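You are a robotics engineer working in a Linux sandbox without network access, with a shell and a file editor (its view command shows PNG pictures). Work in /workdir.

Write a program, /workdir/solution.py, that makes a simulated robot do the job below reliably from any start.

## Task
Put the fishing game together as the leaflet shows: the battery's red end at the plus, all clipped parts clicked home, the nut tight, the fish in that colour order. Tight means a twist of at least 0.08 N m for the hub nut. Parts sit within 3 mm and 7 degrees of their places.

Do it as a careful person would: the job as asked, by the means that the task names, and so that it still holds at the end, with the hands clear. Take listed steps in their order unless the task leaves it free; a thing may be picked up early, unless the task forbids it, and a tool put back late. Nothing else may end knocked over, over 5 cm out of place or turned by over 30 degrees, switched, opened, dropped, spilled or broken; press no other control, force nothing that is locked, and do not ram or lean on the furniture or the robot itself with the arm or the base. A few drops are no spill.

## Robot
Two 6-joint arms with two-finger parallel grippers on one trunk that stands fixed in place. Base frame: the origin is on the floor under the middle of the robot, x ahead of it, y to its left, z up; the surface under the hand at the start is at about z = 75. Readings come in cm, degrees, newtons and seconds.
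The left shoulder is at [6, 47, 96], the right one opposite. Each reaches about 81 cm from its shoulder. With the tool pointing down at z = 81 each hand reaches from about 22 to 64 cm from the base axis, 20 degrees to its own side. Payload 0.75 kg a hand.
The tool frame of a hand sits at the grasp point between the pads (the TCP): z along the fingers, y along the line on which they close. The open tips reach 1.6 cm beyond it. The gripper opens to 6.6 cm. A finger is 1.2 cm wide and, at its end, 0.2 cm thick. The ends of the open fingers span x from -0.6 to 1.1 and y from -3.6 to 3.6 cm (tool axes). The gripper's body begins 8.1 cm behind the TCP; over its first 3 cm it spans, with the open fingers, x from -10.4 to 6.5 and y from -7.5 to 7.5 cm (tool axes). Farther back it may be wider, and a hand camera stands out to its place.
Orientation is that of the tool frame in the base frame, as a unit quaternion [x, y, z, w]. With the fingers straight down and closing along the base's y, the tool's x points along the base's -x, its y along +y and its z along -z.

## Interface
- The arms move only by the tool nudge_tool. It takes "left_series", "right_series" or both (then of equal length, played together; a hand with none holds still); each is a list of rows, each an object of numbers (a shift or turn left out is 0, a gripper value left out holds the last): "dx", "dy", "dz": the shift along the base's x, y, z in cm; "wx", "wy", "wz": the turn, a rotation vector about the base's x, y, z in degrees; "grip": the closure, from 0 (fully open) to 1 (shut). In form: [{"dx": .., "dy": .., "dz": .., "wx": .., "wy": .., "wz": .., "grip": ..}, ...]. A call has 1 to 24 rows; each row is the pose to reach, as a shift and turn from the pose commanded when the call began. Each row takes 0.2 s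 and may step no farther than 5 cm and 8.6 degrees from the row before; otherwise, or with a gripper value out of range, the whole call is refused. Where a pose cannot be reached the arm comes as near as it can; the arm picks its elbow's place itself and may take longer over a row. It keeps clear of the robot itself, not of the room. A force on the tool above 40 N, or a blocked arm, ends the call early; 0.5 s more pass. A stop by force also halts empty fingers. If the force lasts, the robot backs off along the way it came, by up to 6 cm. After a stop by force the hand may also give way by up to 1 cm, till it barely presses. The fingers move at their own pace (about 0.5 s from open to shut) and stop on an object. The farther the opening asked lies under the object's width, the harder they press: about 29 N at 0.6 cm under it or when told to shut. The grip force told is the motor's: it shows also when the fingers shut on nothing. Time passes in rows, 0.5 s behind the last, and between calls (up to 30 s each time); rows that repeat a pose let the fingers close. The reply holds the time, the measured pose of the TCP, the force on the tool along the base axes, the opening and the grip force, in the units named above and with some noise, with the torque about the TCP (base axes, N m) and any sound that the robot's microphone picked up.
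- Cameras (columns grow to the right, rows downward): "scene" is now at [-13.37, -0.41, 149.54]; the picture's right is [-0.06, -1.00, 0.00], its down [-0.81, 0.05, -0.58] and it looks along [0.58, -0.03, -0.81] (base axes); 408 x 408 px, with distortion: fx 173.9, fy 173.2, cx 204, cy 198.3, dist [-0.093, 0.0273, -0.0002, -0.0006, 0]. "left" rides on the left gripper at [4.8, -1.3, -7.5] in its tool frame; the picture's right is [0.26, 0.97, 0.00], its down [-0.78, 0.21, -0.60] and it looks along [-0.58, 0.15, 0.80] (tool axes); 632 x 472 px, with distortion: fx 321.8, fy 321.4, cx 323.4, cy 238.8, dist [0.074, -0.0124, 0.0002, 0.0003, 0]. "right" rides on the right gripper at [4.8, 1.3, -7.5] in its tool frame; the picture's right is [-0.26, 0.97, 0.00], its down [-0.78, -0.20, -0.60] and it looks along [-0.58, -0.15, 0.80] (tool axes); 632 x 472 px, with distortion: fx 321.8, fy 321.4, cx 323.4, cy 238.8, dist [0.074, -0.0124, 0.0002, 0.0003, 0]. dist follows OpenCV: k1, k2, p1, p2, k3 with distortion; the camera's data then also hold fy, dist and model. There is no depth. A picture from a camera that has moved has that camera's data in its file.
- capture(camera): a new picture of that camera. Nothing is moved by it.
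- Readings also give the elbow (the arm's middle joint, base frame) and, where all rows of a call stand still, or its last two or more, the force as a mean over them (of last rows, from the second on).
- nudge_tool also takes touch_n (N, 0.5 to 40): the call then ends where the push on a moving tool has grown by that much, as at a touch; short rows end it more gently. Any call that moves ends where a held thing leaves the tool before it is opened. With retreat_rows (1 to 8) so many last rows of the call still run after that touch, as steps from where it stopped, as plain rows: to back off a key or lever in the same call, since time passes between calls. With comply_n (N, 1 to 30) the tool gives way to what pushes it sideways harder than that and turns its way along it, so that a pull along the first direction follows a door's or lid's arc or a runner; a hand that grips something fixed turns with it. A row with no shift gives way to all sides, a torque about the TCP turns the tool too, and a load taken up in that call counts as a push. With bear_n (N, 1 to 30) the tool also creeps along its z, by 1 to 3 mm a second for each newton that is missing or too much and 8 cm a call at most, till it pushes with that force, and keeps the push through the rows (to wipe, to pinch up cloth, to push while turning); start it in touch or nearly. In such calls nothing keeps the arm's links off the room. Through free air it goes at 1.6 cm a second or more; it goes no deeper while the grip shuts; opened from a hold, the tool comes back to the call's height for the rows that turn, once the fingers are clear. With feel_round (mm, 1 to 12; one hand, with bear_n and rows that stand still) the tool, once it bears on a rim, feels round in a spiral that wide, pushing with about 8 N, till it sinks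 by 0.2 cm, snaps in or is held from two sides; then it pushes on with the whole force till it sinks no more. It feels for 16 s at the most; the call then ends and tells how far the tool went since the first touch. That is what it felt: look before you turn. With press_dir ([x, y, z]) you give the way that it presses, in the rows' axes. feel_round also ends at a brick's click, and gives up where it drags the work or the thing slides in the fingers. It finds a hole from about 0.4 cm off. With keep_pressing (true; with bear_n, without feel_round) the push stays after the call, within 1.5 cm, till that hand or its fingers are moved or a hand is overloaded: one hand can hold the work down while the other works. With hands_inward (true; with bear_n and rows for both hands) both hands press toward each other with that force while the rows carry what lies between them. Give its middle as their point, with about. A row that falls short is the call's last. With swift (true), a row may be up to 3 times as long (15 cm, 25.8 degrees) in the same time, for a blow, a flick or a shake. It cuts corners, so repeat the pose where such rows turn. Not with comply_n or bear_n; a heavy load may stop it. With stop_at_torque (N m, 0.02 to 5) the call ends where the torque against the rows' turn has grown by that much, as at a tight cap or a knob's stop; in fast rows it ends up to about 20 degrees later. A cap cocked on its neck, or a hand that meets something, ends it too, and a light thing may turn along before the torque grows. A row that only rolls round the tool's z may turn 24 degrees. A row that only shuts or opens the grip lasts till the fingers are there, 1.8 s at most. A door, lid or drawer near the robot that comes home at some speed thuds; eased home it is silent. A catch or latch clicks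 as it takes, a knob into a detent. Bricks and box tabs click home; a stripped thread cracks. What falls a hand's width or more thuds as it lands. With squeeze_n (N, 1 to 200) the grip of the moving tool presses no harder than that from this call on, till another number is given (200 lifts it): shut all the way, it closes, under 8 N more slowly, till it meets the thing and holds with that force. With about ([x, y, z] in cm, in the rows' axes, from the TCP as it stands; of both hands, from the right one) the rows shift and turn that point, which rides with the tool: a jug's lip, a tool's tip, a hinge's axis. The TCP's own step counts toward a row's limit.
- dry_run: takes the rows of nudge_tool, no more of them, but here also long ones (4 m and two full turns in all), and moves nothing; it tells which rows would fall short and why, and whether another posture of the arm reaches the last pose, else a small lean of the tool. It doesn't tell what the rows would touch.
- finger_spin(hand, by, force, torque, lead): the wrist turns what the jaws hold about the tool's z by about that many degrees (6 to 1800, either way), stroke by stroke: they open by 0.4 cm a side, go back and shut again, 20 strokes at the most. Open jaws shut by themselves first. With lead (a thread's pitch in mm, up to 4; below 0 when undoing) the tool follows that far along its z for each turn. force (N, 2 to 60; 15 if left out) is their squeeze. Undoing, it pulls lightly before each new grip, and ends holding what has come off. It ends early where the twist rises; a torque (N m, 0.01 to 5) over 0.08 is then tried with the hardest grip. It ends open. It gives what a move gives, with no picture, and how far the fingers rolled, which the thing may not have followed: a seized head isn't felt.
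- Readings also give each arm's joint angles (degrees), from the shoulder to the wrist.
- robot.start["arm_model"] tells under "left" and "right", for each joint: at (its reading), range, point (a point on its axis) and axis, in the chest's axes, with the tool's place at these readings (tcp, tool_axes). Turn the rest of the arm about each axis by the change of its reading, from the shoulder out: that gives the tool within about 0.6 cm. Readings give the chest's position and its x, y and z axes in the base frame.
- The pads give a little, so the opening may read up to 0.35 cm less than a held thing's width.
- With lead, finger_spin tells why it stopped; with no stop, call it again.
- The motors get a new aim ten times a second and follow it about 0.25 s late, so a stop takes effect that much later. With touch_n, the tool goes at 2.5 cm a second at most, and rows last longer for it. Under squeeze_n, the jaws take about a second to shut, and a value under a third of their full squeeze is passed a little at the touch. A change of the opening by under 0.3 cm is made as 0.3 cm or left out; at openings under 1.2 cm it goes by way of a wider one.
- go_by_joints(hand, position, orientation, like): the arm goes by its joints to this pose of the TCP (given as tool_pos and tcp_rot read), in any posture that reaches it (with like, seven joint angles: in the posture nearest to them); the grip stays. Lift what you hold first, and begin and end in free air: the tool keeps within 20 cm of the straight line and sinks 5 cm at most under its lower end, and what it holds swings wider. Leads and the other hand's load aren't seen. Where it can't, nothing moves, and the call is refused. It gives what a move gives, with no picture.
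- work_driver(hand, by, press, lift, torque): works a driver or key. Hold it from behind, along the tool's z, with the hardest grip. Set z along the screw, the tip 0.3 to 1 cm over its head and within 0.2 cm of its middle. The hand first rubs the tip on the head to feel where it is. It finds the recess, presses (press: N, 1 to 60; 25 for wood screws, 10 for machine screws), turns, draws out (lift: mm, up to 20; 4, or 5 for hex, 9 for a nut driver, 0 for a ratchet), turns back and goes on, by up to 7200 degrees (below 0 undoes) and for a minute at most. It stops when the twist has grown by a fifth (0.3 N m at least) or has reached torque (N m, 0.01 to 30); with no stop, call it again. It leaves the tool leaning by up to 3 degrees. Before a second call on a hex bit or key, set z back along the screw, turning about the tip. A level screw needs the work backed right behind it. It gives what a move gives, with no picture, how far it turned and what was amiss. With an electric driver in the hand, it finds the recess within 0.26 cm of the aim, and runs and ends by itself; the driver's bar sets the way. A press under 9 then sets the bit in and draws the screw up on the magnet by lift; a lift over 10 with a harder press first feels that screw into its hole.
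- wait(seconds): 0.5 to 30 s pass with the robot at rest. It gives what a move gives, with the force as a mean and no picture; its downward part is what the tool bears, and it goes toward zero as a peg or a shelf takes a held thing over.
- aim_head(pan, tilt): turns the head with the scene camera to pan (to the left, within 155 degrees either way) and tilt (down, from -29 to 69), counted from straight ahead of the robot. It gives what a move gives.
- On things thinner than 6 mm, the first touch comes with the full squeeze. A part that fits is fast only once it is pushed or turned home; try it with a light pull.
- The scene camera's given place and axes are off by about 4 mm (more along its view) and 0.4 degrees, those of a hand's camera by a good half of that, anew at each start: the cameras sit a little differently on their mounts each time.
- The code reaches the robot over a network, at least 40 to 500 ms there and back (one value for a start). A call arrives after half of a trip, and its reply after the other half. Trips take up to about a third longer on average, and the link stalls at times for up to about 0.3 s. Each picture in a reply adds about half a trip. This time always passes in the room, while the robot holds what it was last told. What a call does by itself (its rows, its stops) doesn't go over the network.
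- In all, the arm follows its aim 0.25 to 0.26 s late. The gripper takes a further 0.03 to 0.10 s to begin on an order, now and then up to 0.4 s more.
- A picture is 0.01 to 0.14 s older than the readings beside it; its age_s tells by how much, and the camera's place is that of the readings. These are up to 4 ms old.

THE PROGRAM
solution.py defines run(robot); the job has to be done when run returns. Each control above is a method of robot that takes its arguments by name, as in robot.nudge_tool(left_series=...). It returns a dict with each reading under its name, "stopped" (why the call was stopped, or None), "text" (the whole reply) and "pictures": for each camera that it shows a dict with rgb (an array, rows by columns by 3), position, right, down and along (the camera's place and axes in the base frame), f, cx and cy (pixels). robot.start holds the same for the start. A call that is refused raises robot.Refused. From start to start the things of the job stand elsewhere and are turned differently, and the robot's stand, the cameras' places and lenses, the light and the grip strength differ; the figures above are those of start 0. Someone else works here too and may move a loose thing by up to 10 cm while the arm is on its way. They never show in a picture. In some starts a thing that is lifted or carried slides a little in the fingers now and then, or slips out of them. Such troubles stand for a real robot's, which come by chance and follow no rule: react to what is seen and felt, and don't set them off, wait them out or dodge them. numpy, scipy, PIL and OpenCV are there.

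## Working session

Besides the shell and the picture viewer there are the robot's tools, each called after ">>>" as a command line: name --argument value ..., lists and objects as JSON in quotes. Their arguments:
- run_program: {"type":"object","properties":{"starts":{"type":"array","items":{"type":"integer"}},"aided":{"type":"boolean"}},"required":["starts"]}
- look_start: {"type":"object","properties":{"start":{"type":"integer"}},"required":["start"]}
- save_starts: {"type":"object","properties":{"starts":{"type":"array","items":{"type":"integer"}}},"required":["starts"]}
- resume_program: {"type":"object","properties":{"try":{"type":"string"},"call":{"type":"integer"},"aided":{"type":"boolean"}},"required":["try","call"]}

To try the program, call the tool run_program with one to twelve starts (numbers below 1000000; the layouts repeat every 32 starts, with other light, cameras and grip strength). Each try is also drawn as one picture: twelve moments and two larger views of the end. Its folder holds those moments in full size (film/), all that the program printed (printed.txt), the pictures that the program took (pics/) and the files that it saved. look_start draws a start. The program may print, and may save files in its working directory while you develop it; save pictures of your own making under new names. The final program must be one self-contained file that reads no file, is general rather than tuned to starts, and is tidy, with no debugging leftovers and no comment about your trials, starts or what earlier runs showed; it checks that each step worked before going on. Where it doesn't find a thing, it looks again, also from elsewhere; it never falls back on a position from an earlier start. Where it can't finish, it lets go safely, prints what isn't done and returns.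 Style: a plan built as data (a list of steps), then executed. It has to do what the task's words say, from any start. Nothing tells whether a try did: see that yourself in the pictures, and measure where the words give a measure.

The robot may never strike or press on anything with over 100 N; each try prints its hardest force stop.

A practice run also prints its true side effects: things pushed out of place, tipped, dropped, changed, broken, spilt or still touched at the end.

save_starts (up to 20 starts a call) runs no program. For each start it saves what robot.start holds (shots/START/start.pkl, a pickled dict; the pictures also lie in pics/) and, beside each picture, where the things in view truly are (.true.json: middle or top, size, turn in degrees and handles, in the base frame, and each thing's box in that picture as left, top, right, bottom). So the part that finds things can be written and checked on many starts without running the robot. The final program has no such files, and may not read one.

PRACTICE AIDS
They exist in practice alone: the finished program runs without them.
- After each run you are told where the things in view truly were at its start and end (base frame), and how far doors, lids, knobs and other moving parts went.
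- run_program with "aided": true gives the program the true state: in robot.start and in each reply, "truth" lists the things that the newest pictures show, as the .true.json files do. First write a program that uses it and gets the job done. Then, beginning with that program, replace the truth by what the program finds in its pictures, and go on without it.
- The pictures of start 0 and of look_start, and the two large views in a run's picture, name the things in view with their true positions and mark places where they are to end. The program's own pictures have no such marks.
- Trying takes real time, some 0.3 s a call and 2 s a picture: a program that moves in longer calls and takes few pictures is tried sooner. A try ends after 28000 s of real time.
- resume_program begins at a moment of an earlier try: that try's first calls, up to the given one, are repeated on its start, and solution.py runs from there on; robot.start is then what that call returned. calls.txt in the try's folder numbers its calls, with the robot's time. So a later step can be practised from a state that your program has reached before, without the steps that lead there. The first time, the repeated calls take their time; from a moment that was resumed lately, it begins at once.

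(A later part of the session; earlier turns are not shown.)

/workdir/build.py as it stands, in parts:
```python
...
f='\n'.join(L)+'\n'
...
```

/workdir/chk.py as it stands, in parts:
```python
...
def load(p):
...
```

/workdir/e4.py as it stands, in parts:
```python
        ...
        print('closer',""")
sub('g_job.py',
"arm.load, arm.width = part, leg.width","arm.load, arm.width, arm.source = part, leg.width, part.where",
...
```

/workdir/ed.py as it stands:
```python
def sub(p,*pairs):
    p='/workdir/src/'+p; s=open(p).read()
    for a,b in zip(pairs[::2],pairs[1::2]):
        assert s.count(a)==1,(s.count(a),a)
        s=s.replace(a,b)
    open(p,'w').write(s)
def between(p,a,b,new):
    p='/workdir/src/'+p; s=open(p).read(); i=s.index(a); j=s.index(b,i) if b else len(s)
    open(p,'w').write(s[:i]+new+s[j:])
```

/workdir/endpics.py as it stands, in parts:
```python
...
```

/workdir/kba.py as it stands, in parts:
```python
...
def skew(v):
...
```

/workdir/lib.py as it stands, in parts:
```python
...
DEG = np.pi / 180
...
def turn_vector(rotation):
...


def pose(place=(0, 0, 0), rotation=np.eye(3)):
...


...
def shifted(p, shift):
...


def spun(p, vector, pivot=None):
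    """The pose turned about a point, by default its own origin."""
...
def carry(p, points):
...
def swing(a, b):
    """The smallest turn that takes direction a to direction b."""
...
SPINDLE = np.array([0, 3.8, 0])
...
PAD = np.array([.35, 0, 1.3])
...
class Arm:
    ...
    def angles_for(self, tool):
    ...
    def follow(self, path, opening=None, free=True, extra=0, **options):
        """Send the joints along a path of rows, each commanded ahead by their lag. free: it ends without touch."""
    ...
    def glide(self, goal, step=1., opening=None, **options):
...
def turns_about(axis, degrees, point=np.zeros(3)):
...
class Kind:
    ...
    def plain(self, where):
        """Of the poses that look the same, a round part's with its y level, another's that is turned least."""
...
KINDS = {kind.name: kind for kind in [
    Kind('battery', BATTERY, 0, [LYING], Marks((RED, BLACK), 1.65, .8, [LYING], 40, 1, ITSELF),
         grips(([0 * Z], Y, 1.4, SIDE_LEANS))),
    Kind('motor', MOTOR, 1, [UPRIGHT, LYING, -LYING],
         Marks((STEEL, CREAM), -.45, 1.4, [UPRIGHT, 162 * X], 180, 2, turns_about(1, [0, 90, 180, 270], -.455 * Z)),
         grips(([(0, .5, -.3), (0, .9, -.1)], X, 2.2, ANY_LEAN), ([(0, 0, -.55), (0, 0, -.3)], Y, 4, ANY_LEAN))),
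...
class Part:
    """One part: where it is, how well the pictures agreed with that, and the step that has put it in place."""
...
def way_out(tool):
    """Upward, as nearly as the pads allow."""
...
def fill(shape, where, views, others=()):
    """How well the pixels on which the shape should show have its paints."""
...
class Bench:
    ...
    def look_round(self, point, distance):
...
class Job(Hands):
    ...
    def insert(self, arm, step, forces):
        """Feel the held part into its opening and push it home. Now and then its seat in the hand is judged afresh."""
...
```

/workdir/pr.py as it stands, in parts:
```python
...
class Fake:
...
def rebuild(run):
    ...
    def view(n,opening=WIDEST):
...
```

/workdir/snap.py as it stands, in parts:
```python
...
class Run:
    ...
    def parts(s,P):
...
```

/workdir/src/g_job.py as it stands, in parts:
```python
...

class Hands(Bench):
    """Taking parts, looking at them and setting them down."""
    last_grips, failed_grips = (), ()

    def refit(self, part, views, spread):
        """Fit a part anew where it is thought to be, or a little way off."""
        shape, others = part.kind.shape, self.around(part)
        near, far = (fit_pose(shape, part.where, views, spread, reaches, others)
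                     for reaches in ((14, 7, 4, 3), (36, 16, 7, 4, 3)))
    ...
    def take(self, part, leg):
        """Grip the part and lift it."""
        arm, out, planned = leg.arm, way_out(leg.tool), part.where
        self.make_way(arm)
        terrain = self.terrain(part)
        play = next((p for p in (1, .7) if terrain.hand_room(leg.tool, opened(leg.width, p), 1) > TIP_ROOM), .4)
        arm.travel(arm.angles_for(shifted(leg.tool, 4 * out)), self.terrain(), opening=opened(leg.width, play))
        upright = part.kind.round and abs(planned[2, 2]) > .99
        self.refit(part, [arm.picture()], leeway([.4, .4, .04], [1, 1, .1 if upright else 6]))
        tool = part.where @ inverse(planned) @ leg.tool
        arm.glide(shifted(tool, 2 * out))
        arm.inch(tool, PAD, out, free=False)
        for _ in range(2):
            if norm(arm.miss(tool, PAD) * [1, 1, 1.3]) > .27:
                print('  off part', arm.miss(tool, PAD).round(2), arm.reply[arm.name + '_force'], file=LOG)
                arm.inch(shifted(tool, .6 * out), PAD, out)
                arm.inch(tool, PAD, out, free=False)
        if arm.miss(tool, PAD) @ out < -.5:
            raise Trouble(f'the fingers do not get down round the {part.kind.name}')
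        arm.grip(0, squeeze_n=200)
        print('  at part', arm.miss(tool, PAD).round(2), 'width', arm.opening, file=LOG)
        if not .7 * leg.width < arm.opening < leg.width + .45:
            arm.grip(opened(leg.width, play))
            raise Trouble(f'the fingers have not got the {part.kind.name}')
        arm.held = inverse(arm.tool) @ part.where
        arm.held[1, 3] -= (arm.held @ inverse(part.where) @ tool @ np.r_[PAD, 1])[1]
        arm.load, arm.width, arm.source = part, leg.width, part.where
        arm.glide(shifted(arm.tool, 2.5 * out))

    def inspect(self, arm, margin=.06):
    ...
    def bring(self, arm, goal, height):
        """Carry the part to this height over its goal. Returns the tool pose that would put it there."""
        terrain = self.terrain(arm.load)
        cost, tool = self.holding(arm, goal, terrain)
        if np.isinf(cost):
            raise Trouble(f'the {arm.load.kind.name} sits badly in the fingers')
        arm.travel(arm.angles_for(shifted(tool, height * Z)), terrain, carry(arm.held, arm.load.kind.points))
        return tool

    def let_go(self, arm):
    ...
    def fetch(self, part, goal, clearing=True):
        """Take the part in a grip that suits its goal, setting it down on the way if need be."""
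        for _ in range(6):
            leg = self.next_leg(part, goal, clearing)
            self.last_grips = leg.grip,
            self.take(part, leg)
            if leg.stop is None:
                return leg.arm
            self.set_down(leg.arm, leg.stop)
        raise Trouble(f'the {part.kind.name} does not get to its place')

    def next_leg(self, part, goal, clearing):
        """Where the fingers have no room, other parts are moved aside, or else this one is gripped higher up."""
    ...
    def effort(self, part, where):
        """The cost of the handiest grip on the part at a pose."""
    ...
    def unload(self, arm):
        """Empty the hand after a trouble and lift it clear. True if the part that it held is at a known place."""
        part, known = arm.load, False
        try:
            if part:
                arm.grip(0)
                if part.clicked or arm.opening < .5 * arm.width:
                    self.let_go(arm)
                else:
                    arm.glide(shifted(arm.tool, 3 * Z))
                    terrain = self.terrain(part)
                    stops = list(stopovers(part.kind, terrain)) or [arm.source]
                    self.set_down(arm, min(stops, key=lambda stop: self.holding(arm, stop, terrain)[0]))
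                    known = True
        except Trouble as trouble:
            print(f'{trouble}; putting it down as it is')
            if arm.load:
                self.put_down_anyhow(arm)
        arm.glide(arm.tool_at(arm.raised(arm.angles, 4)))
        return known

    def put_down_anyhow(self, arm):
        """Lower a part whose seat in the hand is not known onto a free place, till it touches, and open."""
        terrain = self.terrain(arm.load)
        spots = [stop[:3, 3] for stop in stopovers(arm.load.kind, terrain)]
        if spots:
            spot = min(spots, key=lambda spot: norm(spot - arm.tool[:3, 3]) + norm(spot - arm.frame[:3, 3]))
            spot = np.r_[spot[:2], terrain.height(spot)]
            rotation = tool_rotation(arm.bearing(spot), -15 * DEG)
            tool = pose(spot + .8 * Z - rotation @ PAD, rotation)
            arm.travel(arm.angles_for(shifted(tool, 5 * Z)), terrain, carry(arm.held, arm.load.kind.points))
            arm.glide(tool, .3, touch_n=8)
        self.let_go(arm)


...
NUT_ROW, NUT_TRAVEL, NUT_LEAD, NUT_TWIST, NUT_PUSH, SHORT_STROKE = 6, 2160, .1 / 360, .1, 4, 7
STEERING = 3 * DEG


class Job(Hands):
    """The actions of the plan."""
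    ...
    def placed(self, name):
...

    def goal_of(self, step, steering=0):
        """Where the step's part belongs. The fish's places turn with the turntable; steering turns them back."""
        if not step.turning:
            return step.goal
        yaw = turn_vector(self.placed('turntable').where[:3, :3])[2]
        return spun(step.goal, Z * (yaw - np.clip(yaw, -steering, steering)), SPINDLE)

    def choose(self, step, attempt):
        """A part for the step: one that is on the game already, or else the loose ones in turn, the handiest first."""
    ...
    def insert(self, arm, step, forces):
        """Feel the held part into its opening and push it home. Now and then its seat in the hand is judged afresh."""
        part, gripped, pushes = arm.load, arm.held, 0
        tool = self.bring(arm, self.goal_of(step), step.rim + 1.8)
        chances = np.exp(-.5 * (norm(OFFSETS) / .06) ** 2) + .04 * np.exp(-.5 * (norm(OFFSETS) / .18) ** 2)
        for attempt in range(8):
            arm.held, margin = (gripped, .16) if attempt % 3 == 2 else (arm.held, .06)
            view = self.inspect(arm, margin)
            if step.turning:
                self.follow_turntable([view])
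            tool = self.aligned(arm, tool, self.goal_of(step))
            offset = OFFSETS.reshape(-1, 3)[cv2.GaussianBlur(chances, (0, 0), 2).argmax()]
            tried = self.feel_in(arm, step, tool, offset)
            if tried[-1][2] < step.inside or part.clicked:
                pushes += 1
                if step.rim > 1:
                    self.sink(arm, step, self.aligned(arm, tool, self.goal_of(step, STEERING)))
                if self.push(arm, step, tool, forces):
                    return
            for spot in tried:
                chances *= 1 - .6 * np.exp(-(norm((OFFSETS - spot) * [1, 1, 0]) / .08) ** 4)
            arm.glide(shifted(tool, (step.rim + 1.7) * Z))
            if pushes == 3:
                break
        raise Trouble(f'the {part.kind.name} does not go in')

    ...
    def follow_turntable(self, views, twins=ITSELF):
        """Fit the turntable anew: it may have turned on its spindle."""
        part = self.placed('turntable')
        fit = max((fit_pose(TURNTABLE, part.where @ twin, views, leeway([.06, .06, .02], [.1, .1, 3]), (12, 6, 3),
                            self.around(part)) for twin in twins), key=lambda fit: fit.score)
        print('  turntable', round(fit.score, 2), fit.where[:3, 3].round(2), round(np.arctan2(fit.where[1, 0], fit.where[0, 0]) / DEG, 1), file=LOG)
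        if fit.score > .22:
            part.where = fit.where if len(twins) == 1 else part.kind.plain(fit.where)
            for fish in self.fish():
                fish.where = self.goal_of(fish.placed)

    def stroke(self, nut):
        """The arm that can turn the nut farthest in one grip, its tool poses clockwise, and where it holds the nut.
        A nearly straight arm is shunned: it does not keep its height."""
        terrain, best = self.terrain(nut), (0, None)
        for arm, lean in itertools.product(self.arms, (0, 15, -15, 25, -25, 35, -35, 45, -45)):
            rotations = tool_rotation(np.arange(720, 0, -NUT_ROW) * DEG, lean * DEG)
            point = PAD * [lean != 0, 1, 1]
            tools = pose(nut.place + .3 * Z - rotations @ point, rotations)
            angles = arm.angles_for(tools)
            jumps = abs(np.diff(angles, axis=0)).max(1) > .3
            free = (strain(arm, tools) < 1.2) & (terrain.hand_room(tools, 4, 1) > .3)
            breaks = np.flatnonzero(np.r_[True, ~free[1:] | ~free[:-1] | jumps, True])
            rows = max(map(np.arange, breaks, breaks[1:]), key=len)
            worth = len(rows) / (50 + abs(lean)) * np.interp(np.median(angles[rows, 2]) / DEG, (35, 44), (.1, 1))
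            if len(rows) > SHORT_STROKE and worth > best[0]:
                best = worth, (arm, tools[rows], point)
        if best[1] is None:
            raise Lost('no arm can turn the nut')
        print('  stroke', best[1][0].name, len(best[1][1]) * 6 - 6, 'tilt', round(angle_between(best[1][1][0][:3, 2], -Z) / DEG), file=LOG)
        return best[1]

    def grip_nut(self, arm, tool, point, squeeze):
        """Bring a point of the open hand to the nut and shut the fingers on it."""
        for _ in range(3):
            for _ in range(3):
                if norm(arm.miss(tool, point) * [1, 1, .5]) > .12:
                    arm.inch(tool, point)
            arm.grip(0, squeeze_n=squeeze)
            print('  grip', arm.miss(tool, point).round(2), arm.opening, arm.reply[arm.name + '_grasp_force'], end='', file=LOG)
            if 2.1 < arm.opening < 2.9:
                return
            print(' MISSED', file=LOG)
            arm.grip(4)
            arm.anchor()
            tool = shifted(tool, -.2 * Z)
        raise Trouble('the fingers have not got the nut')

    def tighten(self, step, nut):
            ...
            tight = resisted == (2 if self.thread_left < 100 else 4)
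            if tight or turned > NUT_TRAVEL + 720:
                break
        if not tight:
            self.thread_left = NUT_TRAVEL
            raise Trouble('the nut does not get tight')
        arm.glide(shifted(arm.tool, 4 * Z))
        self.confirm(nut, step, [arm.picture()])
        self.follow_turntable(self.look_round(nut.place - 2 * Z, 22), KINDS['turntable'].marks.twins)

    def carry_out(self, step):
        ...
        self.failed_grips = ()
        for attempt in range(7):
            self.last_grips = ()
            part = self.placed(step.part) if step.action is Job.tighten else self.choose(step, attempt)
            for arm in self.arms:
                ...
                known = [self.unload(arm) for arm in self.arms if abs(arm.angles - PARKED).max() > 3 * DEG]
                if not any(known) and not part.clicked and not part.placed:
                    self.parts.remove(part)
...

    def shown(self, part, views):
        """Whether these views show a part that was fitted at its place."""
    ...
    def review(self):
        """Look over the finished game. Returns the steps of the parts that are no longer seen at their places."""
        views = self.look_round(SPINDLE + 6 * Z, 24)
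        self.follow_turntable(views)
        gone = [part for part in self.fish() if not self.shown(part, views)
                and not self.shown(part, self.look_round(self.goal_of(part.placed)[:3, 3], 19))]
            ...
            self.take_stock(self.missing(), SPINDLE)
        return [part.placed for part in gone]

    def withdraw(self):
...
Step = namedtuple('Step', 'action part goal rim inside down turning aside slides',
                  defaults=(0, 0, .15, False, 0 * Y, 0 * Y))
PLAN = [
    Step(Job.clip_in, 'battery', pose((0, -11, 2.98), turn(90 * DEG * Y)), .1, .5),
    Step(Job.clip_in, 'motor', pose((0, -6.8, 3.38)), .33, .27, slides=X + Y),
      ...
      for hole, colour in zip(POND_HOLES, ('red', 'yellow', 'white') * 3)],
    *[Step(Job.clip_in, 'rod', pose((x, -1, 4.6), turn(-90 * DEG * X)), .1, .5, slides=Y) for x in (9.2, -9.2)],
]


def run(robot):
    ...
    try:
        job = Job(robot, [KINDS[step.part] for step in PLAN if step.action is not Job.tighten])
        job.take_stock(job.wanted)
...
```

View /workdir/v/a.png

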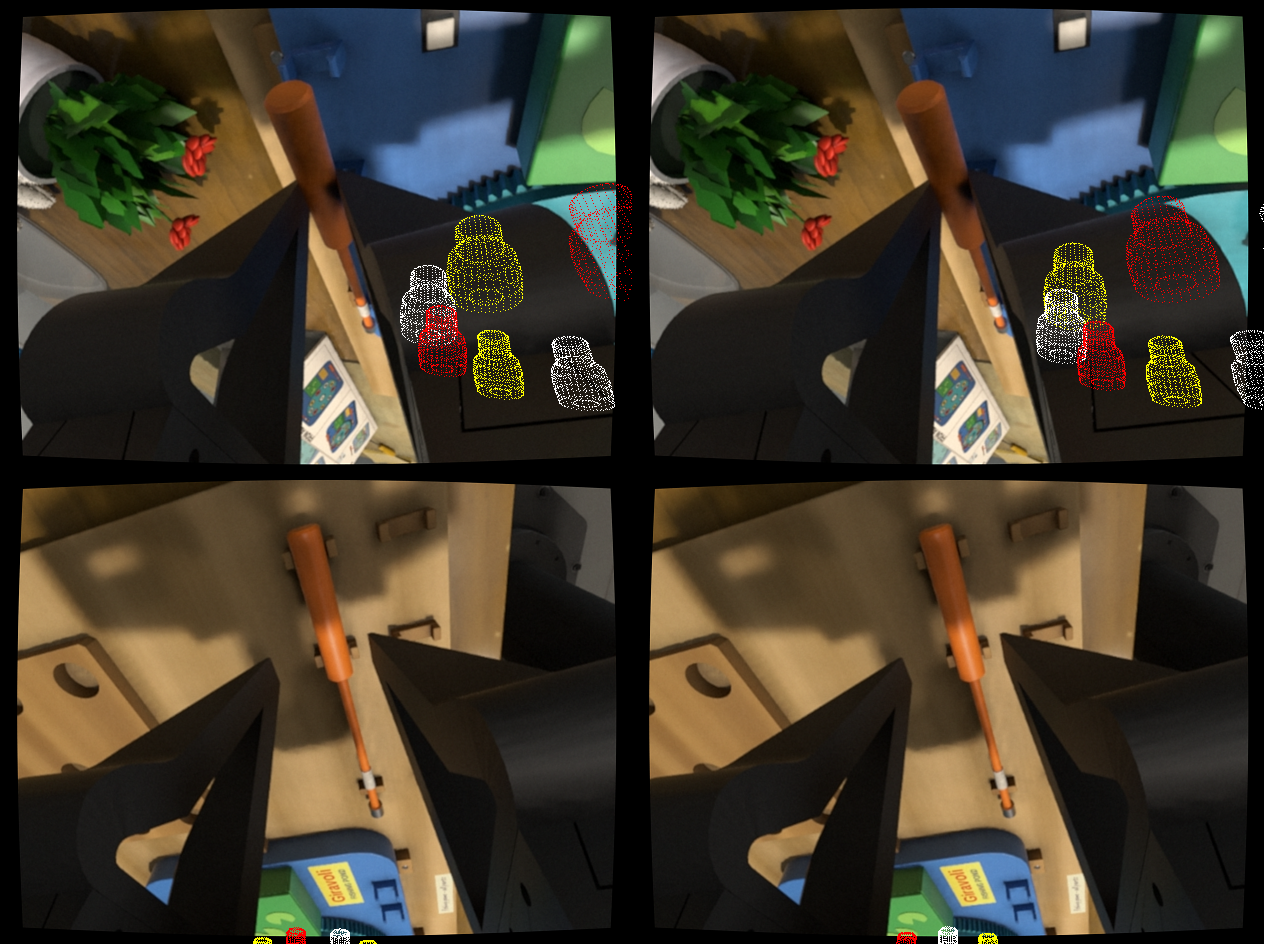

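```bash
cd /workdir; cp -r src src_bak_049
python3 - <<'E'
from ed import *
sub('g_job.py',
'''class Hands(Bench):''','''def swept(arm):
    """Points of the held part in the tool frame, also as they lie if it tips between the pads."""
    return carry(turns_about(1, [-12, 0, 12], PAD) @ arm.held, arm.load.kind.points).reshape(-1, 3)


class Hands(Bench):''',
'''        """Grip the part and lift it."""
''','''        """Bring the hand to the part and grip it."""
''',
'''        arm.load, arm.width, arm.source = part, leg.width, part.where
        arm.glide(shifted(arm.tool, 2.5 * out))
''','''        arm.load, arm.width, arm.source = part, leg.width, part.where
''',
'''            self.take(part, leg)
            if leg.stop is None:''','''            self.take(part, leg)
            leg.arm.glide(shifted(leg.arm.tool, 2.5 * way_out(leg.tool)))
            if leg.stop is None:''',
'''shifted(tool, height * Z)), terrain, carry(arm.held, arm.load.kind.points))''','''shifted(tool, height * Z)), terrain, swept(arm))''',
'''shifted(tool, 5 * Z)), terrain, carry(arm.held, arm.load.kind.points))''','''shifted(tool, 5 * Z)), terrain, swept(arm))''',
'if part.clicked or arm.opening < .5 * arm.width:','if part.clicked or part.placed or arm.opening < .5 * arm.width:',
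'''STEERING = 3 * DEG
''','''# The turntable: how far each fish turns it back as it goes in, how far it may stay turned, and the longest turn back.
STEERING, SKEW, STRETCH = 3 * DEG, 4 * DEG, 25 * DEG
''',
'''    def goal_of(self, step, steering=0):''','''    def skew(self):
        return turn_vector(self.placed('turntable').where[:3, :3])[2]

    def goal_of(self, step, steering=0):''',
'''        yaw = turn_vector(self.placed('turntable').where[:3, :3])[2]
        return spun(step.goal, Z * (yaw - np.clip(yaw, -steering, steering)), SPINDLE)
''','''        return spun(step.goal, Z * (self.skew() - np.clip(self.skew(), -steering, steering)), SPINDLE)
''',
'''        if fit.score > .22:
            part.where = fit.where if len(twins) == 1 else part.kind.plain(fit.where)
            for fish in self.fish():
                fish.where = self.goal_of(fish.placed)
''','''        if fit.score > .22:
            self.move_turntable(fit.where if len(twins) == 1 else part.kind.plain(fit.where))

    def move_turntable(self, where):
        self.placed('turntable').where = where
        for fish in self.fish():
            fish.where = self.goal_of(fish.placed)

    def find_turntable(self):
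        """Look how far the turntable has turned: by its fish, or by its holes while it has none. Returns the views."""
        part, views = self.placed('turntable'), self.look_round(SPINDLE + 5.5 * Z, 23)

        def match(angle):
            goals = [(fish.kind.shape, spun(self.goal_of(fish.placed), angle * Z, SPINDLE)) for fish in self.fish()]
            return sum(fill(shape, goal, views) for shape, goal in goals) - .1 * abs(angle)

        if self.fish():
            self.move_turntable(spun(part.where, max(np.arange(-60, 60) * DEG, key=match) * Z))
        else:
            self.follow_turntable(views, part.kind.marks.twins)
        print('  skew', round(self.skew() / DEG, 1), file=LOG)
        return views

    def turn_back(self, step, turntable):
        """Turn the turntable toward its place by one of its fish."""
        fish = min(self.fish(), key=lambda fish: self.effort(fish, fish.where))
        leg, angle = self.next_leg(fish, fish.where, False), np.clip(-self.skew(), -STRETCH, STRETCH)
        self.take(fish, leg)
        arc = [spun(leg.arm.tool, share * angle * Z, step.goal[:3, 3]) for share in np.linspace(0, 1, 11)[1:]]
        leg.arm.follow(leg.arm.angles_for(np.array(arc)), free=False)
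        self.let_go(leg.arm)
        self.move_turntable(spun(turntable.where, angle * Z))
''',
'''        self.follow_turntable(self.look_round(nut.place - 2 * Z, 22), KINDS['turntable'].marks.twins)
''','''        self.find_turntable()
''',
'''self.placed(step.part) if step.action is Job.tighten else self.choose(step, attempt)''','''self.choose(step, attempt) if step.action in FITTING else self.placed(step.part)''',
'''                if not any(known) and not part.clicked''','''                if step.turning:
                    self.find_turntable()
                if not any(known) and not part.clicked''',
'''        """Look over the finished game. Returns the steps of the parts that are no longer seen at their places."""
        views = self.look_round(SPINDLE + 6 * Z, 24)
        self.follow_turntable(views)
''','''        """Look over the finished game. Returns the steps that it still needs."""
        views = self.find_turntable()
''',
'''        return [part.placed for part in gone]
''','''        return [part.placed for part in gone] or [TURN_BACK] * int(abs(self.skew()) > SKEW)
''',
'''PLAN = [
''','''FITTING = Job.clip_in, Job.set_in
PLAN = [
''',
''' for x in (9.2, -9.2)],
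]
''',''' for x in (9.2, -9.2)],
]
TURN_BACK = Step(Job.turn_back, 'turntable', pose(SPINDLE), turning=True)
''',
'for step in PLAN if step.action is not Job.tighten]','for step in PLAN if step.action in FITTING]',
'''        for _ in range(3):
            while left:''','''        for _ in range(5):
            while left:''')
E
python3 build.py
cat > t75.py <<'E'
from pr import *
import time
for run,last in [a.split(':') for a in sys.argv[1:]]:
    lib.LOG=io.StringIO(); j,view,P=rebuild(run); lib.LOG=io.StringIO()
    for step in PLAN[2:]:
        if step.action is Job.tighten: continue
        p=Part(KINDS[step.part],step.goal if step.part!='nut' else PLAN[6].goal,1); p.placed=step; j.parts.append(p)
    N=[p[0] for p in P if p[0]<=int(last)][-3:]
    V=[view(n) for n in N]; j.look_round=lambda *a:V; t=time.process_time()
    j.find_turntable(); dt=time.process_time()-t; ok=[j.shown(f,V) for f in j.fish()]
    ang=[swing((f.placed.goal[:3,3]-SPINDLE)*[1,1,0],(f.place-SPINDLE)*[1,1,0])[2]/DEG for f in j.fish()]
    print(run,N,'skew',round(j.skew()/DEG,1),'by fits',round(np.median(ang),1),sum(ok),f'{dt:.1f}s',flush=True)
E
export OPENBLAS_NUM_THREADS=1; (python3 t75.py 049_start174:784 049_start174:1060 049_start171:9999 049_start172:9999 049_start173:9999 049_start175:9999 >v/o1.txt 2>&1 &) ; python3 t75.py 049_start176:9999 049_start177:9999 049_start178:9999 049_start179:9999 049_start180:9999 049_start181:9999 | grep -v '^$'; sleep 5; grep -v '^$' v/o1.txt
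```

```text
049_start176 [827, 830, 832] skew -1.0 by fits -1.0 9 1.6s
049_start177 [822, 825, 827] skew 0.0 by fits -0.3 9 1.5s
049_start178 [714, 716, 718] skew 0.0 by fits -0.6 9 1.6s
049_start179 [793, 795, 797] skew -3.0 by fits -2.9 9 1.5s
049_start180 [724, 726, 728] skew 0.0 by fits 0.5 9 1.5s
049_start181 [776, 778, 780] skew -1.0 by fits -0.9 9 1.5s
049_start174 [780, 782, 784] skew 22.0 by fits 22.2 9 1.6s
049_start174 [1055, 1058, 1060] skew 1.0 by fits 1.2 9 1.5s
049_start171 [724, 726, 728] skew 0.0 by fits 0.3 9 1.6s
049_start172 [669, 672, 674] skew 0.0 by fits 0.7 9 1.5s
049_start173 [770, 772, 774] skew 0.0 by fits -0.3 9 1.5s
049_start175 [702, 704, 706] skew 0.0 by fits -0.3 9 1.6s
```

```bash
cd /workdir; python3 - <<'E'
from ed import *
sub('g_job.py','''                if step.turning:
                    self.find_turntable()
''','''                if step.turning or self.fish():
                    self.find_turntable()
''',"pose(SPINDLE), turning=True)","pose(SPINDLE))")
E
python3 build.py
cat > wrapper2.py <<'E'
"""development only: twists the finished turntable on purpose, to try the turning back"""
import sys; sys.path.insert(0,'/workdir')
import dev_run, lib
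from lib import *
def body(robot):
    orig=lib.Job.review; nudges=[[22],[-20,-20]]
    def review(self):
        left=orig(self)
        if not left and nudges:
            for a in nudges.pop(0):
                print('NUDGE',a,file=lib.LOG)
                fish=max(self.fish(),key=lambda f:-self.effort(f,f.where)); leg=self.next_leg(fish,fish.where,False); self.take(fish,leg)
                arc=[spun(leg.arm.tool,s*a*DEG*Z,SPINDLE) for s in np.linspace(0,1,11)[1:]]
                leg.arm.follow(leg.arm.angles_for(np.array(arc)),free=False); self.let_go(leg.arm)
                if a==-20: self.move_turntable(spun(self.placed('turntable').where,a*DEG*Z))
            self.move_turntable(PLAN[4].goal)
            left=orig(self)
        return left
    lib.Job.review=review
    try: lib.run(robot)
    finally: lib.Job.review=orig
def run(robot): dev_run.run(robot,body)
E
cp wrapper2.py solution.py
```

```text
(no output)
```

>>> run_program --starts '[1090,1064,174,1027,1034,1025,1032,1039]' --aided true

```text
start 1090: the program ran to its end; ended at 1533 s after 918 calls; force stops 0; side effects: none; picture: runs/050_start1090/film.png
truly, at the start (base frame, cm): pond turntable middle [55.3, 20.5, 77.8], turned -90.0 degrees; red fish middle [57.9, -29.6, 78.1], turned -90.0 degrees; yellow fish middle [53.5, -24.0, 78.1], turned -90.0 degrees; white fish middle [62.3, -29.6, 78.1], turned -90.0 degrees; red fish middle [53.5, -35.2, 78.1], turned -90.0 degrees; yellow fish middle [57.9, -35.2, 78.1], turned -90.0 degrees; white fish middle [53.5, -29.6, 78.1], turned -90.0 degrees; red fish middle [68.0, -24.3, 76.2], turned -98.0 degrees; yellow fish middle [68.2, -38.8, 76.7], turned -179.0 degrees; white fish middle [57.9, -24.0, 78.1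], turned -90.0 degrees; game battery middle [41.3, 20.0, 77.6], turned -90.0 degrees; geared motor middle [38.0, -16.5, 77.5], turned 65.0 degrees; drive cog middle [40.2, 35.7, 75.6], turned 23.0 degrees; motor housing middle [47.5, -34.0, 77.4], turned -90.0 degrees; hub nut middle [43.3, 13.4, 77.1], turned -150.0 degrees; fishing rod middle [41.3, -30.0, 77.5], turned -90.0 degrees
truly, at the end (base frame, cm): pond turntable middle [51.4, -1.1, 80.0], turned -93.0 degrees; red fish middle [51.1, -7.0, 80.6], turned -142.0 degrees; yellow fish middle [54.9, -5.9, 80.6], turned 22.0 degrees; white fish middle [47.4, -5.5, 80.6], turned 166.0 degrees; red fish middle [56.8, 1.6, 80.6], turned 29.0 degrees; yellow fish middle [53.8, 4.3, 80.6], turned 72.0 degrees; white fish middle [49.7, 4.6, 80.6], turned -11.0 degrees; red fish middle [46.4, 2.2, 80.6], turned -60.0 degrees; yellow fish middle [45.5, -1.8, 80.6], turned 155.0 degrees; white fish middle [57.2, -2.5, 80.6], turned 23.0 degrees; motor housing middle [51.3, -13.8, 79.4], turned -90.0 degrees; hub nut middle [51.3, -1.2, 82.1], turned -120.0 degrees; fishing rod middle [42.1, -6.0, 79.6], turned -90.0 degrees; fishing rod middle [60.5, -6.0, 79.6], turned -90.0 degrees
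The fishing game is put together.

start 1064: the program ran to its end; ended at 1694 s after 963 calls; force stops 0; side effects: none; picture: runs/050_start1064/film.png
truly, at the start (base frame, cm): pond turntable middle [55.3, 30.5, 77.8], turned -90.0 degrees; red fish middle [57.9, -19.6, 78.1], turned -90.0 degrees; yellow fish middle [53.5, -14.0, 78.1], turned -90.0 degrees; white fish middle [62.3, -19.6, 78.1], turned -90.0 degrees; red fish middle [48.9, -24.5, 78.1], turned 156.0 degrees; yellow fish middle [57.9, -25.2, 78.1], turned -90.0 degrees; white fish middle [53.5, -19.6, 78.1], turned -90.0 degrees; red fish middle [62.3, -14.0, 78.1], turned -90.0 degrees; yellow fish middle [66.1, -27.6, 76.7], turned 0.0 degrees; white fish middle [57.9, -14.0, 78.1], turned -90.0 degrees; game battery middle [41.3, 30.0, 77.6], turned -90.0 degrees; geared motor middle [37.8, -3.4, 77.5], turned -98.0 degrees; drive cog middle [46.2, 41.8, 75.6], turned 172.0 degrees; motor housing middle [52.8, -32.3, 76.7], turned -165.0 degrees; hub nut middle [36.6, 21.2, 77.1], turned 27.0 degrees; fishing rod middle [41.3, -20.0, 77.5], turned -90.0 degrees
truly, at the end (base frame, cm): pond turntable middle [51.4, 8.8, 80.0], turned -93.0 degrees; red fish middle [56.7, 11.7, 80.6], turned -75.0 degrees; yellow fish middle [53.7, 14.4, 80.6], turned 25.0 degrees; white fish middle [47.3, 4.3, 80.6], turned -37.0 degrees; red fish middle [51.2, 2.8, 80.6], turned -148.0 degrees; yellow fish middle [55.0, 4.1, 80.6], turned -146.0 degrees; white fish middle [57.3, 7.5, 80.6], turned 115.0 degrees; red fish middle [46.3, 12.0, 80.6], turned -110.0 degrees; yellow fish middle [45.4, 8.0, 80.6], turned 72.0 degrees; white fish middle [49.6, 14.6, 80.6],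 turned -126.0 degrees; drive cog middle [51.4, -0.3, 79.4], turned -135.0 degrees; motor housing middle [51.4, -3.8, 79.4], turned -90.0 degrees; hub nut middle [51.3, 8.8, 82.1], turned 166.0 degrees; fishing rod middle [60.5, 4.0, 79.6], turned -90.0 degrees; fishing rod middle [42.1, 4.0, 79.6], turned -90.0 degrees
The fishing game is put together.

start 174: the program ran to its end; ended at 1494 s after 820 calls; force stops 0; side effects: none; picture: runs/050_start174/film.png
truly, at the start (base frame, cm): pond turntable middle [50.3, 25.5, 77.8], turned -90.0 degrees; red fish middle [52.9, -24.6, 78.1], turned -90.0 degrees; yellow fish middle [48.5, -19.0, 78.1], turned -90.0 degrees; white fish middle [57.3, -24.6, 78.1], turned -90.0 degrees; red fish middle [48.5, -30.2, 78.1], turned -90.0 degrees; yellow fish middle [52.9, -30.2, 78.1], turned -90.0 degrees; white fish middle [48.5, -24.6, 78.1], turned -90.0 degrees; red fish middle [57.3, -19.0, 78.1], turned -90.0 degrees; yellow fish middle [61.7, -31.4, 76.7], turned 177.0 degrees; white fish middle [52.9, -19.0, 78.1], turned -90.0 degrees; game battery middle [36.3, 25.0, 77.6], turned -90.0 degrees; geared motor middle [40.3, -19.5, 77.5], turned -86.0 degrees; drive cog middle [36.4, 34.2, 77.0], turned 82.0 degrees; motor housing middle [42.5, -29.0, 77.4], turned -90.0 degrees; hub nut middle [37.1, 21.4, 77.1], turned -21.0 degrees; fishing rod middle [36.3, -25.0, 77.5], turned -90.0 degrees
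truly, at the end (base frame, cm): pond turntable middle [46.3, 3.8, 80.0], turned -91.0 degrees; red fish middle [46.1, -2.1, 80.6], turned -124.0 degrees; yellow fish middle [48.3, 9.4, 80.6], turned 125.0 degrees; white fish middle [42.2, -0.7, 80.6], turned 111.0 degrees; red fish middle [51.5, 6.7, 80.6], turned 57.0 degrees; yellow fish middle [40.3, 2.7, 80.6], turned -129.0 degrees; white fish middle [44.4, 9.5, 80.6], turned -89.0 degrees; red fish middle [41.2, 6.8, 80.6], turned -142.0 degrees; yellow fish middle [50.0, -0.8, 80.6], turned -155.0 degrees; white fish middle [52.1, 2.7, 80.6], turned -41.0 degrees; geared motor middle [46.2, -6.8, 78.4], turned -90.0 degrees; drive cog middle [46.2, -5.4, 79.4], turned 104.0 degrees; motor housing middle [46.2, -8.8, 79.4], turned -90.0 degrees; hub nut middle [46.2, 3.8, 82.1], turned -47.0 degrees; fishing rod middle [37.0, -1.0, 79.6], turned -90.0 degrees; fishing rod middle [55.4, -1.0, 79.6], turned -90.0 degrees
the cog is not where it should be; trying again
The fishing game is put together.

start 1027: the program ran to its end; ended at 1391 s after 846 calls; force stops 0; side effects: none; picture: runs/050_start1027/film.png
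truly, at the start (base frame, cm): pond turntable middle [60.3, 15.5, 77.8], turned -90.0 degrees; red fish middle [62.9, -34.6, 78.1], turned -90.0 degrees; yellow fish middle [53.2, -26.9, 78.1], turned -23.0 degrees; white fish middle [67.3, -34.6, 78.1], turned -90.0 degrees; red fish middle [58.5, -40.2, 78.1], turned -90.0 degrees; yellow fish middle [62.9, -40.2, 78.1], turned -90.0 degrees; white fish middle [58.5, -34.6, 78.1], turned -90.0 degrees; red fish middle [67.3, -29.0, 78.1], turned -90.0 degrees; yellow fish middle [68.9, -43.1, 78.1], turned 29.0 degrees; white fish middle [62.9, -29.0, 78.1], turned -90.0 degrees; game battery middle [46.3, 15.0, 77.6], turned -90.0 degrees; geared motor middle [42.3, -22.6, 77.5], turned -155.0 degrees; drive cog middle [45.0, 24.6, 77.0], turned -6.0 degrees; motor housing middle [52.5, -39.0, 77.4], turned -90.0 degrees; hub nut middle [42.5, 5.8, 77.1], turned -139.0 degrees; fishing rod middle [46.3, -35.0, 77.5], turned -90.0 degrees
truly, at the end (base frame, cm): pond turntable middle [56.3, -6.2, 80.0], turned -90.0 degrees; red fish middle [61.5, -3.2, 80.6], turned -127.0 degrees; yellow fish middle [60.2, -10.7, 80.6], turned 7.0 degrees; white fish middle [52.5, -10.8, 80.6], turned -125.0 degrees; red fish middle [56.4, -12.1, 80.6], turned -146.0 degrees; white fish middle [62.2, -7.2, 80.6], turned -165.0 degrees; red fish middle [51.2, -3.1, 80.6], turned -101.0 degrees; yellow fish middle [50.5, -7.2, 80.6], turned 16.0 degrees; white fish middle [54.4, -0.5, 80.6], turned -46.0 degrees; game battery middle [56.3, -21.0, 78.0], turned -90.0 degrees; geared motor middle [56.3, -16.8, 78.4], turned -90.0 degrees; drive cog middle [56.3, -15.4, 79.4], turned 73.0 degrees; motor housing middle [56.3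, -18.8, 79.4], turned -90.0 degrees; hub nut middle [56.3, -6.2, 82.1], turned -164.0 degrees; fishing rod middle [65.5, -11.0, 79.6], turned -90.0 degrees; fishing rod middle [47.1, -11.0, 79.6], turned -90.0 degrees
truly, parts that move: rear wheels turns from 0 (shut) to 360 (open) degrees: 0 at the start, 0 to 0 on the way, 0 at the end
the cog is not where it should be; trying again
The fishing game is put together.

start 1034: the program ran to its end; ended at 1472 s after 787 calls; force stops 0; side effects: none; picture: runs/050_start1034/film.png
truly, at the start (base frame, cm): pond turntable middle [40.3, 20.5, 77.8], turned -90.0 degrees; red fish middle [42.9, -29.6, 78.1], turned -90.0 degrees; yellow fish middle [38.5, -24.0, 78.1], turned -90.0 degrees; white fish middle [47.3, -29.6, 78.1], turned -90.0 degrees; red fish middle [38.5, -35.2, 78.1], turned -90.0 degrees; yellow fish middle [42.9, -35.2, 78.1], turned -90.0 degrees; white fish middle [38.5, -29.6, 78.1], turned -90.0 degrees; red fish middle [47.3, -24.0, 78.1], turned -90.0 degrees; yellow fish middle [55.8, -37.2, 76.7], turned 167.0 degrees; white fish middle [42.9, -24.0, 78.1], turned -90.0 degrees; game battery middle [26.3, 20.0, 77.6], turned -90.0 degrees; geared motor middle [43.5, -43.8, 76.3], turned 178.0 degrees; drive cog middle [22.6, 27.7, 77.0], turned -131.0 degrees; motor housing middle [32.5, -34.0, 77.4], turned -90.0 degrees; hub nut middle [28.6, 12.6, 77.1], turned -125.0 degrees; fishing rod middle [26.3, -30.0, 77.5], turned -90.0 degrees
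truly, at the end (base frame, cm): pond turntable middle [36.2, -1.2, 80.0], turned -90.0 degrees; red fish middle [31.0, 1.9, 80.6], turned 55.0 degrees; yellow fish middle [38.3, 4.5, 80.6], turned 156.0 degrees; white fish middle [34.2, 4.5, 80.6], turned -168.0 degrees; red fish middle [41.4, 1.8, 80.6], turned -56.0 degrees; yellow fish middle [40.0, -5.8, 80.6], turned -176.0 degrees; white fish middle [42.0, -2.3, 80.6], turned -68.0 degrees; red fish middle [36.1, -7.2, 80.6], turned 125.0 degrees; yellow fish middle [30.3, -2.1, 80.6], turned 2.0 degrees; white fish middle [32.3, -5.7, 80.6], turned 131.0 degrees; drive cog middle [36.3, -10.3, 79.4], turned -54.0 degrees; motor housing middle [36.3, -13.7, 79.4], turned -90.0 degrees; hub nut middle [36.3, -1.2, 82.1], turned 130.0 degrees; fishing rod middle [45.5, -6.0, 79.6], turned -90.0 degrees; fishing rod middle [27.1, -6.0, 79.6], turned -90.0 degrees
the fingers have not got the cog; trying again
The fishing game is put together.

start 1025: the program ran to its end; ended at 1453 s after 796 calls; force stops 0; side effects: none; picture: runs/050_start1025/film.png
truly, at the start (base frame, cm): pond turntable middle [45.3, 35.5, 77.8], turned -90.0 degrees; red fish middle [47.9, -14.6, 78.1], turned -90.0 degrees; yellow fish middle [43.5, -9.0, 78.1], turned -90.0 degrees; white fish middle [52.3, -14.6, 78.1], turned -90.0 degrees; red fish middle [43.3, -23.4, 78.1], turned -83.0 degrees; yellow fish middle [47.9, -20.2, 78.1], turned -90.0 degrees; white fish middle [43.5, -14.6, 78.1], turned -90.0 degrees; red fish middle [52.3, -9.0, 78.1], turned -90.0 degrees; yellow fish middle [52.5, -22.8, 78.1], turned -172.0 degrees; white fish middle [47.9, -9.0, 78.1], turned -90.0 degrees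; game battery middle [31.3, 35.0, 77.6], turned -90.0 degrees; geared motor middle [37.7, -9.0, 77.7], turned -90.0 degrees; drive cog middle [30.2, 38.9, 77.0], turned 46.0 degrees; motor housing middle [37.5, -19.0, 77.4], turned -90.0 degrees; hub nut middle [24.9, 24.3, 76.1], turned 73.0 degrees; fishing rod middle [31.3, -15.0, 77.5], turned -90.0 degrees
truly, at the end (base frame, cm): pond turntable middle [41.3, 13.8, 80.0], turned -92.0 degrees; red fish middle [41.1, 7.8, 80.6], turned 175.0 degrees; yellow fish middle [44.9, 9.0, 80.6], turned 178.0 degrees; white fish middle [39.6, 19.4, 80.6], turned 5.0 degrees; red fish middle [46.7, 16.6, 80.6], turned -12.0 degrees; yellow fish middle [35.4, 13.0, 80.6], turned -130.0 degrees; white fish middle [47.2, 12.4, 80.6], turned 94.0 degrees; red fish middle [36.2, 16.8, 80.6], turned -178.0 degrees; yellow fish middle [43.6, 19.4, 80.6], turned -76.0 degrees; white fish middle [37.3, 9.3, 80.6], turned 173.0 degrees; drive cog middle [41.3, 4.6, 79.4], turned -120.0 degrees; motor housing middle [41.3, 1.2, 79.4], turned -90.0 degrees; hub nut middle [41.3, 13.8, 82.1], turned -111.0 degrees; fishing rod middle [32.1, 8.9, 79.6], turned -90.0 degrees; fishing rod middle [50.5, 9.0, 79.6], turned -90.0 degrees
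the cog is not where it should be; trying again
The fishing game is put together.

start 1032: the program ran to its end; ended at 1481 s after 838 calls; force stops 0; side effects: none; picture: runs/050_start1032/film.png
truly, at the start (base frame, cm): pond turntable middle [55.3, 30.5, 77.8], turned -90.0 degrees; red fish middle [57.9, -19.6, 78.1], turned -90.0 degrees; yellow fish middle [53.5, -14.0, 78.1], turned -90.0 degrees; white fish middle [62.3, -19.6, 78.1], turned -90.0 degrees; red fish middle [48.9, -24.5, 78.1], turned 156.0 degrees; yellow fish middle [57.9, -25.2, 78.1], turned -90.0 degrees; white fish middle [53.5, -19.6, 78.1], turned -90.0 degrees; red fish middle [62.3, -14.0, 78.1], turned -90.0 degrees; yellow fish middle [66.1, -27.6, 76.7], turned 0.0 degrees; white fish middle [57.9, -14.0, 78.1], turned -90.0 degrees; game battery middle [41.3, 30.0, 77.6], turned -90.0 degrees; geared motor middle [37.8, -3.4, 77.5], turned -98.0 degrees; drive cog middle [46.2, 41.8, 75.6], turned 172.0 degrees; motor housing middle [52.8, -32.2, 76.7], turned -165.0 degrees; hub nut middle [36.6, 21.2, 77.1], turned 27.0 degrees; fishing rod middle [41.3, -20.0, 77.5], turned -90.0 degrees
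truly, at the end (base frame, cm): pond turntable middle [51.3, 8.8, 80.0], turned -92.0 degrees; red fish middle [56.6, 11.5, 80.6], turned 65.0 degrees; yellow fish middle [53.7, 14.2, 80.6], turned -57.0 degrees; white fish middle [49.6, 14.5, 80.6], turned -18.0 degrees; red fish middle [51.1, 2.7, 80.6], turned 125.0 degrees; yellow fish middle [55.0, 3.9, 80.6], turned -148.0 degrees; white fish middle [57.1, 7.4, 80.6], turned 158.0 degrees; red fish middle [46.4, 12.0, 80.6], turned -41.0 degrees; yellow fish middle [45.4, 7.8, 80.6], turned 50.0 degrees; white fish middle [47.4, 4.2, 80.6], turned -136.0 degrees; geared motor middle [51.3, -1.8, 78.4], turned -90.0 degrees; drive cog middle [51.3, -0.3, 79.4], turned -135.0 degrees; motor housing middle [51.3, -3.8, 79.4], turned -90.0 degrees; hub nut middle [51.3, 8.8, 82.1], turned 174.0 degrees; fishing rod middle [42.1, 4.0, 79.6], turned -90.0 degrees; fishing rod middle [60.6, 4.1, 79.6], turned -90.0 degrees
The fishing game is put together.

start 1039: the program ran to its end; ended at 1402 s after 735 calls; force stops 0; side effects: none; picture: runs/050_start1039/film.png
truly, at the start (base frame, cm): pond turntable middle [45.3, 15.5, 77.8], turned -90.0 degrees; red fish middle [47.9, -34.6, 78.1], turned -90.0 degrees; yellow fish middle [43.5, -29.0, 78.1], turned -90.0 degrees; white fish middle [52.3, -34.6, 78.1], turned -90.0 degrees; red fish middle [43.5, -40.2, 78.1], turned -90.0 degrees; yellow fish middle [47.9, -40.2, 78.1], turned -90.0 degrees; white fish middle [43.5, -34.6, 78.1], turned -90.0 degrees; red fish middle [52.3, -29.0, 78.1], turned -90.0 degrees; yellow fish middle [64.2, -41.0, 76.2], turned -61.0 degrees; white fish middle [47.9, -29.0, 78.1], turned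 -90.0 degrees; game battery middle [31.3, 15.0, 77.6], turned -90.0 degrees; geared motor middle [46.7, -48.6, 76.3], turned 172.0 degrees; drive cog middle [34.2, 24.7, 77.0], turned 112.0 degrees; motor housing middle [37.5, -39.0, 77.4], turned -90.0 degrees; hub nut middle [31.8, 11.7, 77.1], turned 86.0 degrees; fishing rod middle [31.3, -35.0, 77.5], turned -90.0 degrees
truly, at the end (base frame, cm): pond turntable middle [41.3, -6.2, 80.0], turned -91.0 degrees; red fish middle [46.5, -3.2, 80.6], turned -76.0 degrees; yellow fish middle [43.4, -0.5, 80.6], turned -146.0 degrees; white fish middle [37.4, -10.8, 80.6], turned 144.0 degrees; red fish middle [41.3, -12.2, 80.6], turned -24.0 degrees; yellow fish middle [45.1, -10.9, 80.6], turned -106.0 degrees; white fish middle [39.3, -0.5, 80.6], turned -116.0 degrees; red fish middle [36.1, -3.3, 80.6], turned -122.0 degrees; yellow fish middle [35.3, -7.1, 80.6], turned -127.0 degrees; white fish middle [47.1, -7.3, 80.6], turned -121.0 degrees; drive cog middle [41.3, -15.4, 79.4], turned -98.0 degrees; motor housing middle [41.3, -18.8, 79.4], turned -90.0 degrees; hub nut middle [41.3, -6.2, 82.1], turned 93.0 degrees; fishing rod middle [50.5, -11.0, 79.6], turned -90.0 degrees; fishing rod middle [32.1, -11.0, 79.6], turned -90.0 degrees
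The fishing game is put together.
```

```bash
cd /workdir; cp final.py solution.py; cp final.py final_v4.py; for r in runs/050_*; do echo $r $(grep -E "skew|NUDGE" $r/log.txt | tr -s ' \n' ' '); done; for s in 174 1027 1034 1025; do echo; grep -B5 -A4 "TROUBLE" runs/050_start$s/log.txt | grep -v stock | cut -c1-200; done; python3 endpics.py 050
```

```text
runs/050_start1025 skew -0.7 skew 0.1 NUDGE 22 skew 22.0 skew 2.0 NUDGE -20 NUDGE -20 skew -35.0 skew -14.0 skew -2.0
runs/050_start1027 skew -0.3 skew 0.4 NUDGE 22 skew 19.0 skew 0.0 NUDGE -20 NUDGE -20 skew -41.0 skew -14.0 skew 0.0
runs/050_start1032 skew 0.4 skew 0.0 NUDGE 22 skew 20.0 skew 1.0 NUDGE -20 NUDGE -20 skew -38.0 skew -13.0 skew -3.0
runs/050_start1034 skew 0.7 skew -0.3 NUDGE 22 skew 21.0 skew -0.0 NUDGE -20 NUDGE -20 skew -36.0 skew -14.0 skew -1.0
runs/050_start1039 skew -0.3 skew -1.2 NUDGE 22 skew 19.0 skew 1.0 NUDGE -20 NUDGE -20 skew -39.0 skew -13.0 skew -0.0
runs/050_start1064 skew -0.1 skew -0.1 NUDGE 22 skew 20.0 skew 3.0 NUDGE -20 NUDGE -20 skew -34.0 skew -9.0 skew -2.0
runs/050_start1090 skew -0.3 skew 1.0 NUDGE 22 skew 16.0 skew 4.0 NUDGE -20 NUDGE -20 skew -33.0 skew -11.0 skew -4.0
runs/050_start174 skew -0.2 skew 0.8 NUDGE 22 skew 21.0 skew 2.0 NUDGE -20 NUDGE -20 skew -38.0 skew -14.0 skew -1.0

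  TAP [0. 0.] rim 0.33 (0.18 0.03 0.24) [2.2, 1.1, 5.9]
  PRESS 13 [ 0.05 -0.01 -0.11] True [-2.3, -3.0, 13.8]
===== cog 0 343.5 248.1
leg cog left cost 1.7 2.7 tilt 28 None
  refit cog 0.05 0.04 0.0 [-0.04  0.14  0.  ] [-9.98 34.32  2.01] 0 #22 true [-10.7, 28.4, 2.0] t0
TROUBLE the cog is not where it should be
closer cog [-10.7  28.4   2. ] 0.56 3 [('cog', [-10.7, 28.3, 2.0], 0.61)]
  missing []

  PRESS 21 [-0.03 -0.02  0.07] False [11.2, 5.7, 15.5]
  PRESS 28 [ 0.03  0.01 -0.05] True [-4.6, -4.1, 29.6]
===== cog 0 328.6 240.8
leg cog left cost 1.2 7.1 tilt 19 (array([-13.,   4.,   2.]), array([0., 0., 1.]))
  refit cog 0.05 0.07 0.0 [-0.07  0.26 -0.  ] [-11.38  34.81   1.96] 0 #22 true [-10.4, 28.8, 2.0] t0
TROUBLE the cog is not where it should be
closer cog [-9.9 25.3  2. ] 0.53 3 [('cog', [-9.9, 25.3, 2.0], 0.58)]

  PRESS 21 [ 0.02 -0.02 -0.07] True [-6.8, -8.7, 25.7]
===== cog 0 314.8 259.2
leg cog left cost 1.2 1.9 tilt 18 None
  refit cog 0.61 0.61 0.87 [-0.01 -0.07 -0.  ] [-13.68  32.61   2.03] 0 #22 true [-13.7, 32.7, 2.0] t0
  at part [-0.09  0.04 -0.18] width 0.0
TROUBLE the fingers have not got the cog
closer cog [-16.4  27.    1.3] 0.22 3 [('cog', [-17.3, 26.8, 0.7], 0.44)]
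  missing []

  PRESS 13 [0.03 0.   0.02] False [5.7, 9.6, 16.8]
  PRESS 21 [ 0.05 -0.02 -0.06] True [7.4, 7.6, 24.2]
===== cog 0 243.3 214.9
leg cog left cost 0.4 0.6 tilt 2 None
  refit cog 0.07 0.08 0.02 [0.04 0.01 0.  ] [-11.05  28.9    2.04] 0 #13 true [-7.9, 29.4, 2.0] t1
TROUBLE the cog is not where it should be
closer cog [-6.1 29.7  2. ] 0.58 3 [('cog', [-6.1, 29.7, 2.0], 0.59)]
  missing []
```

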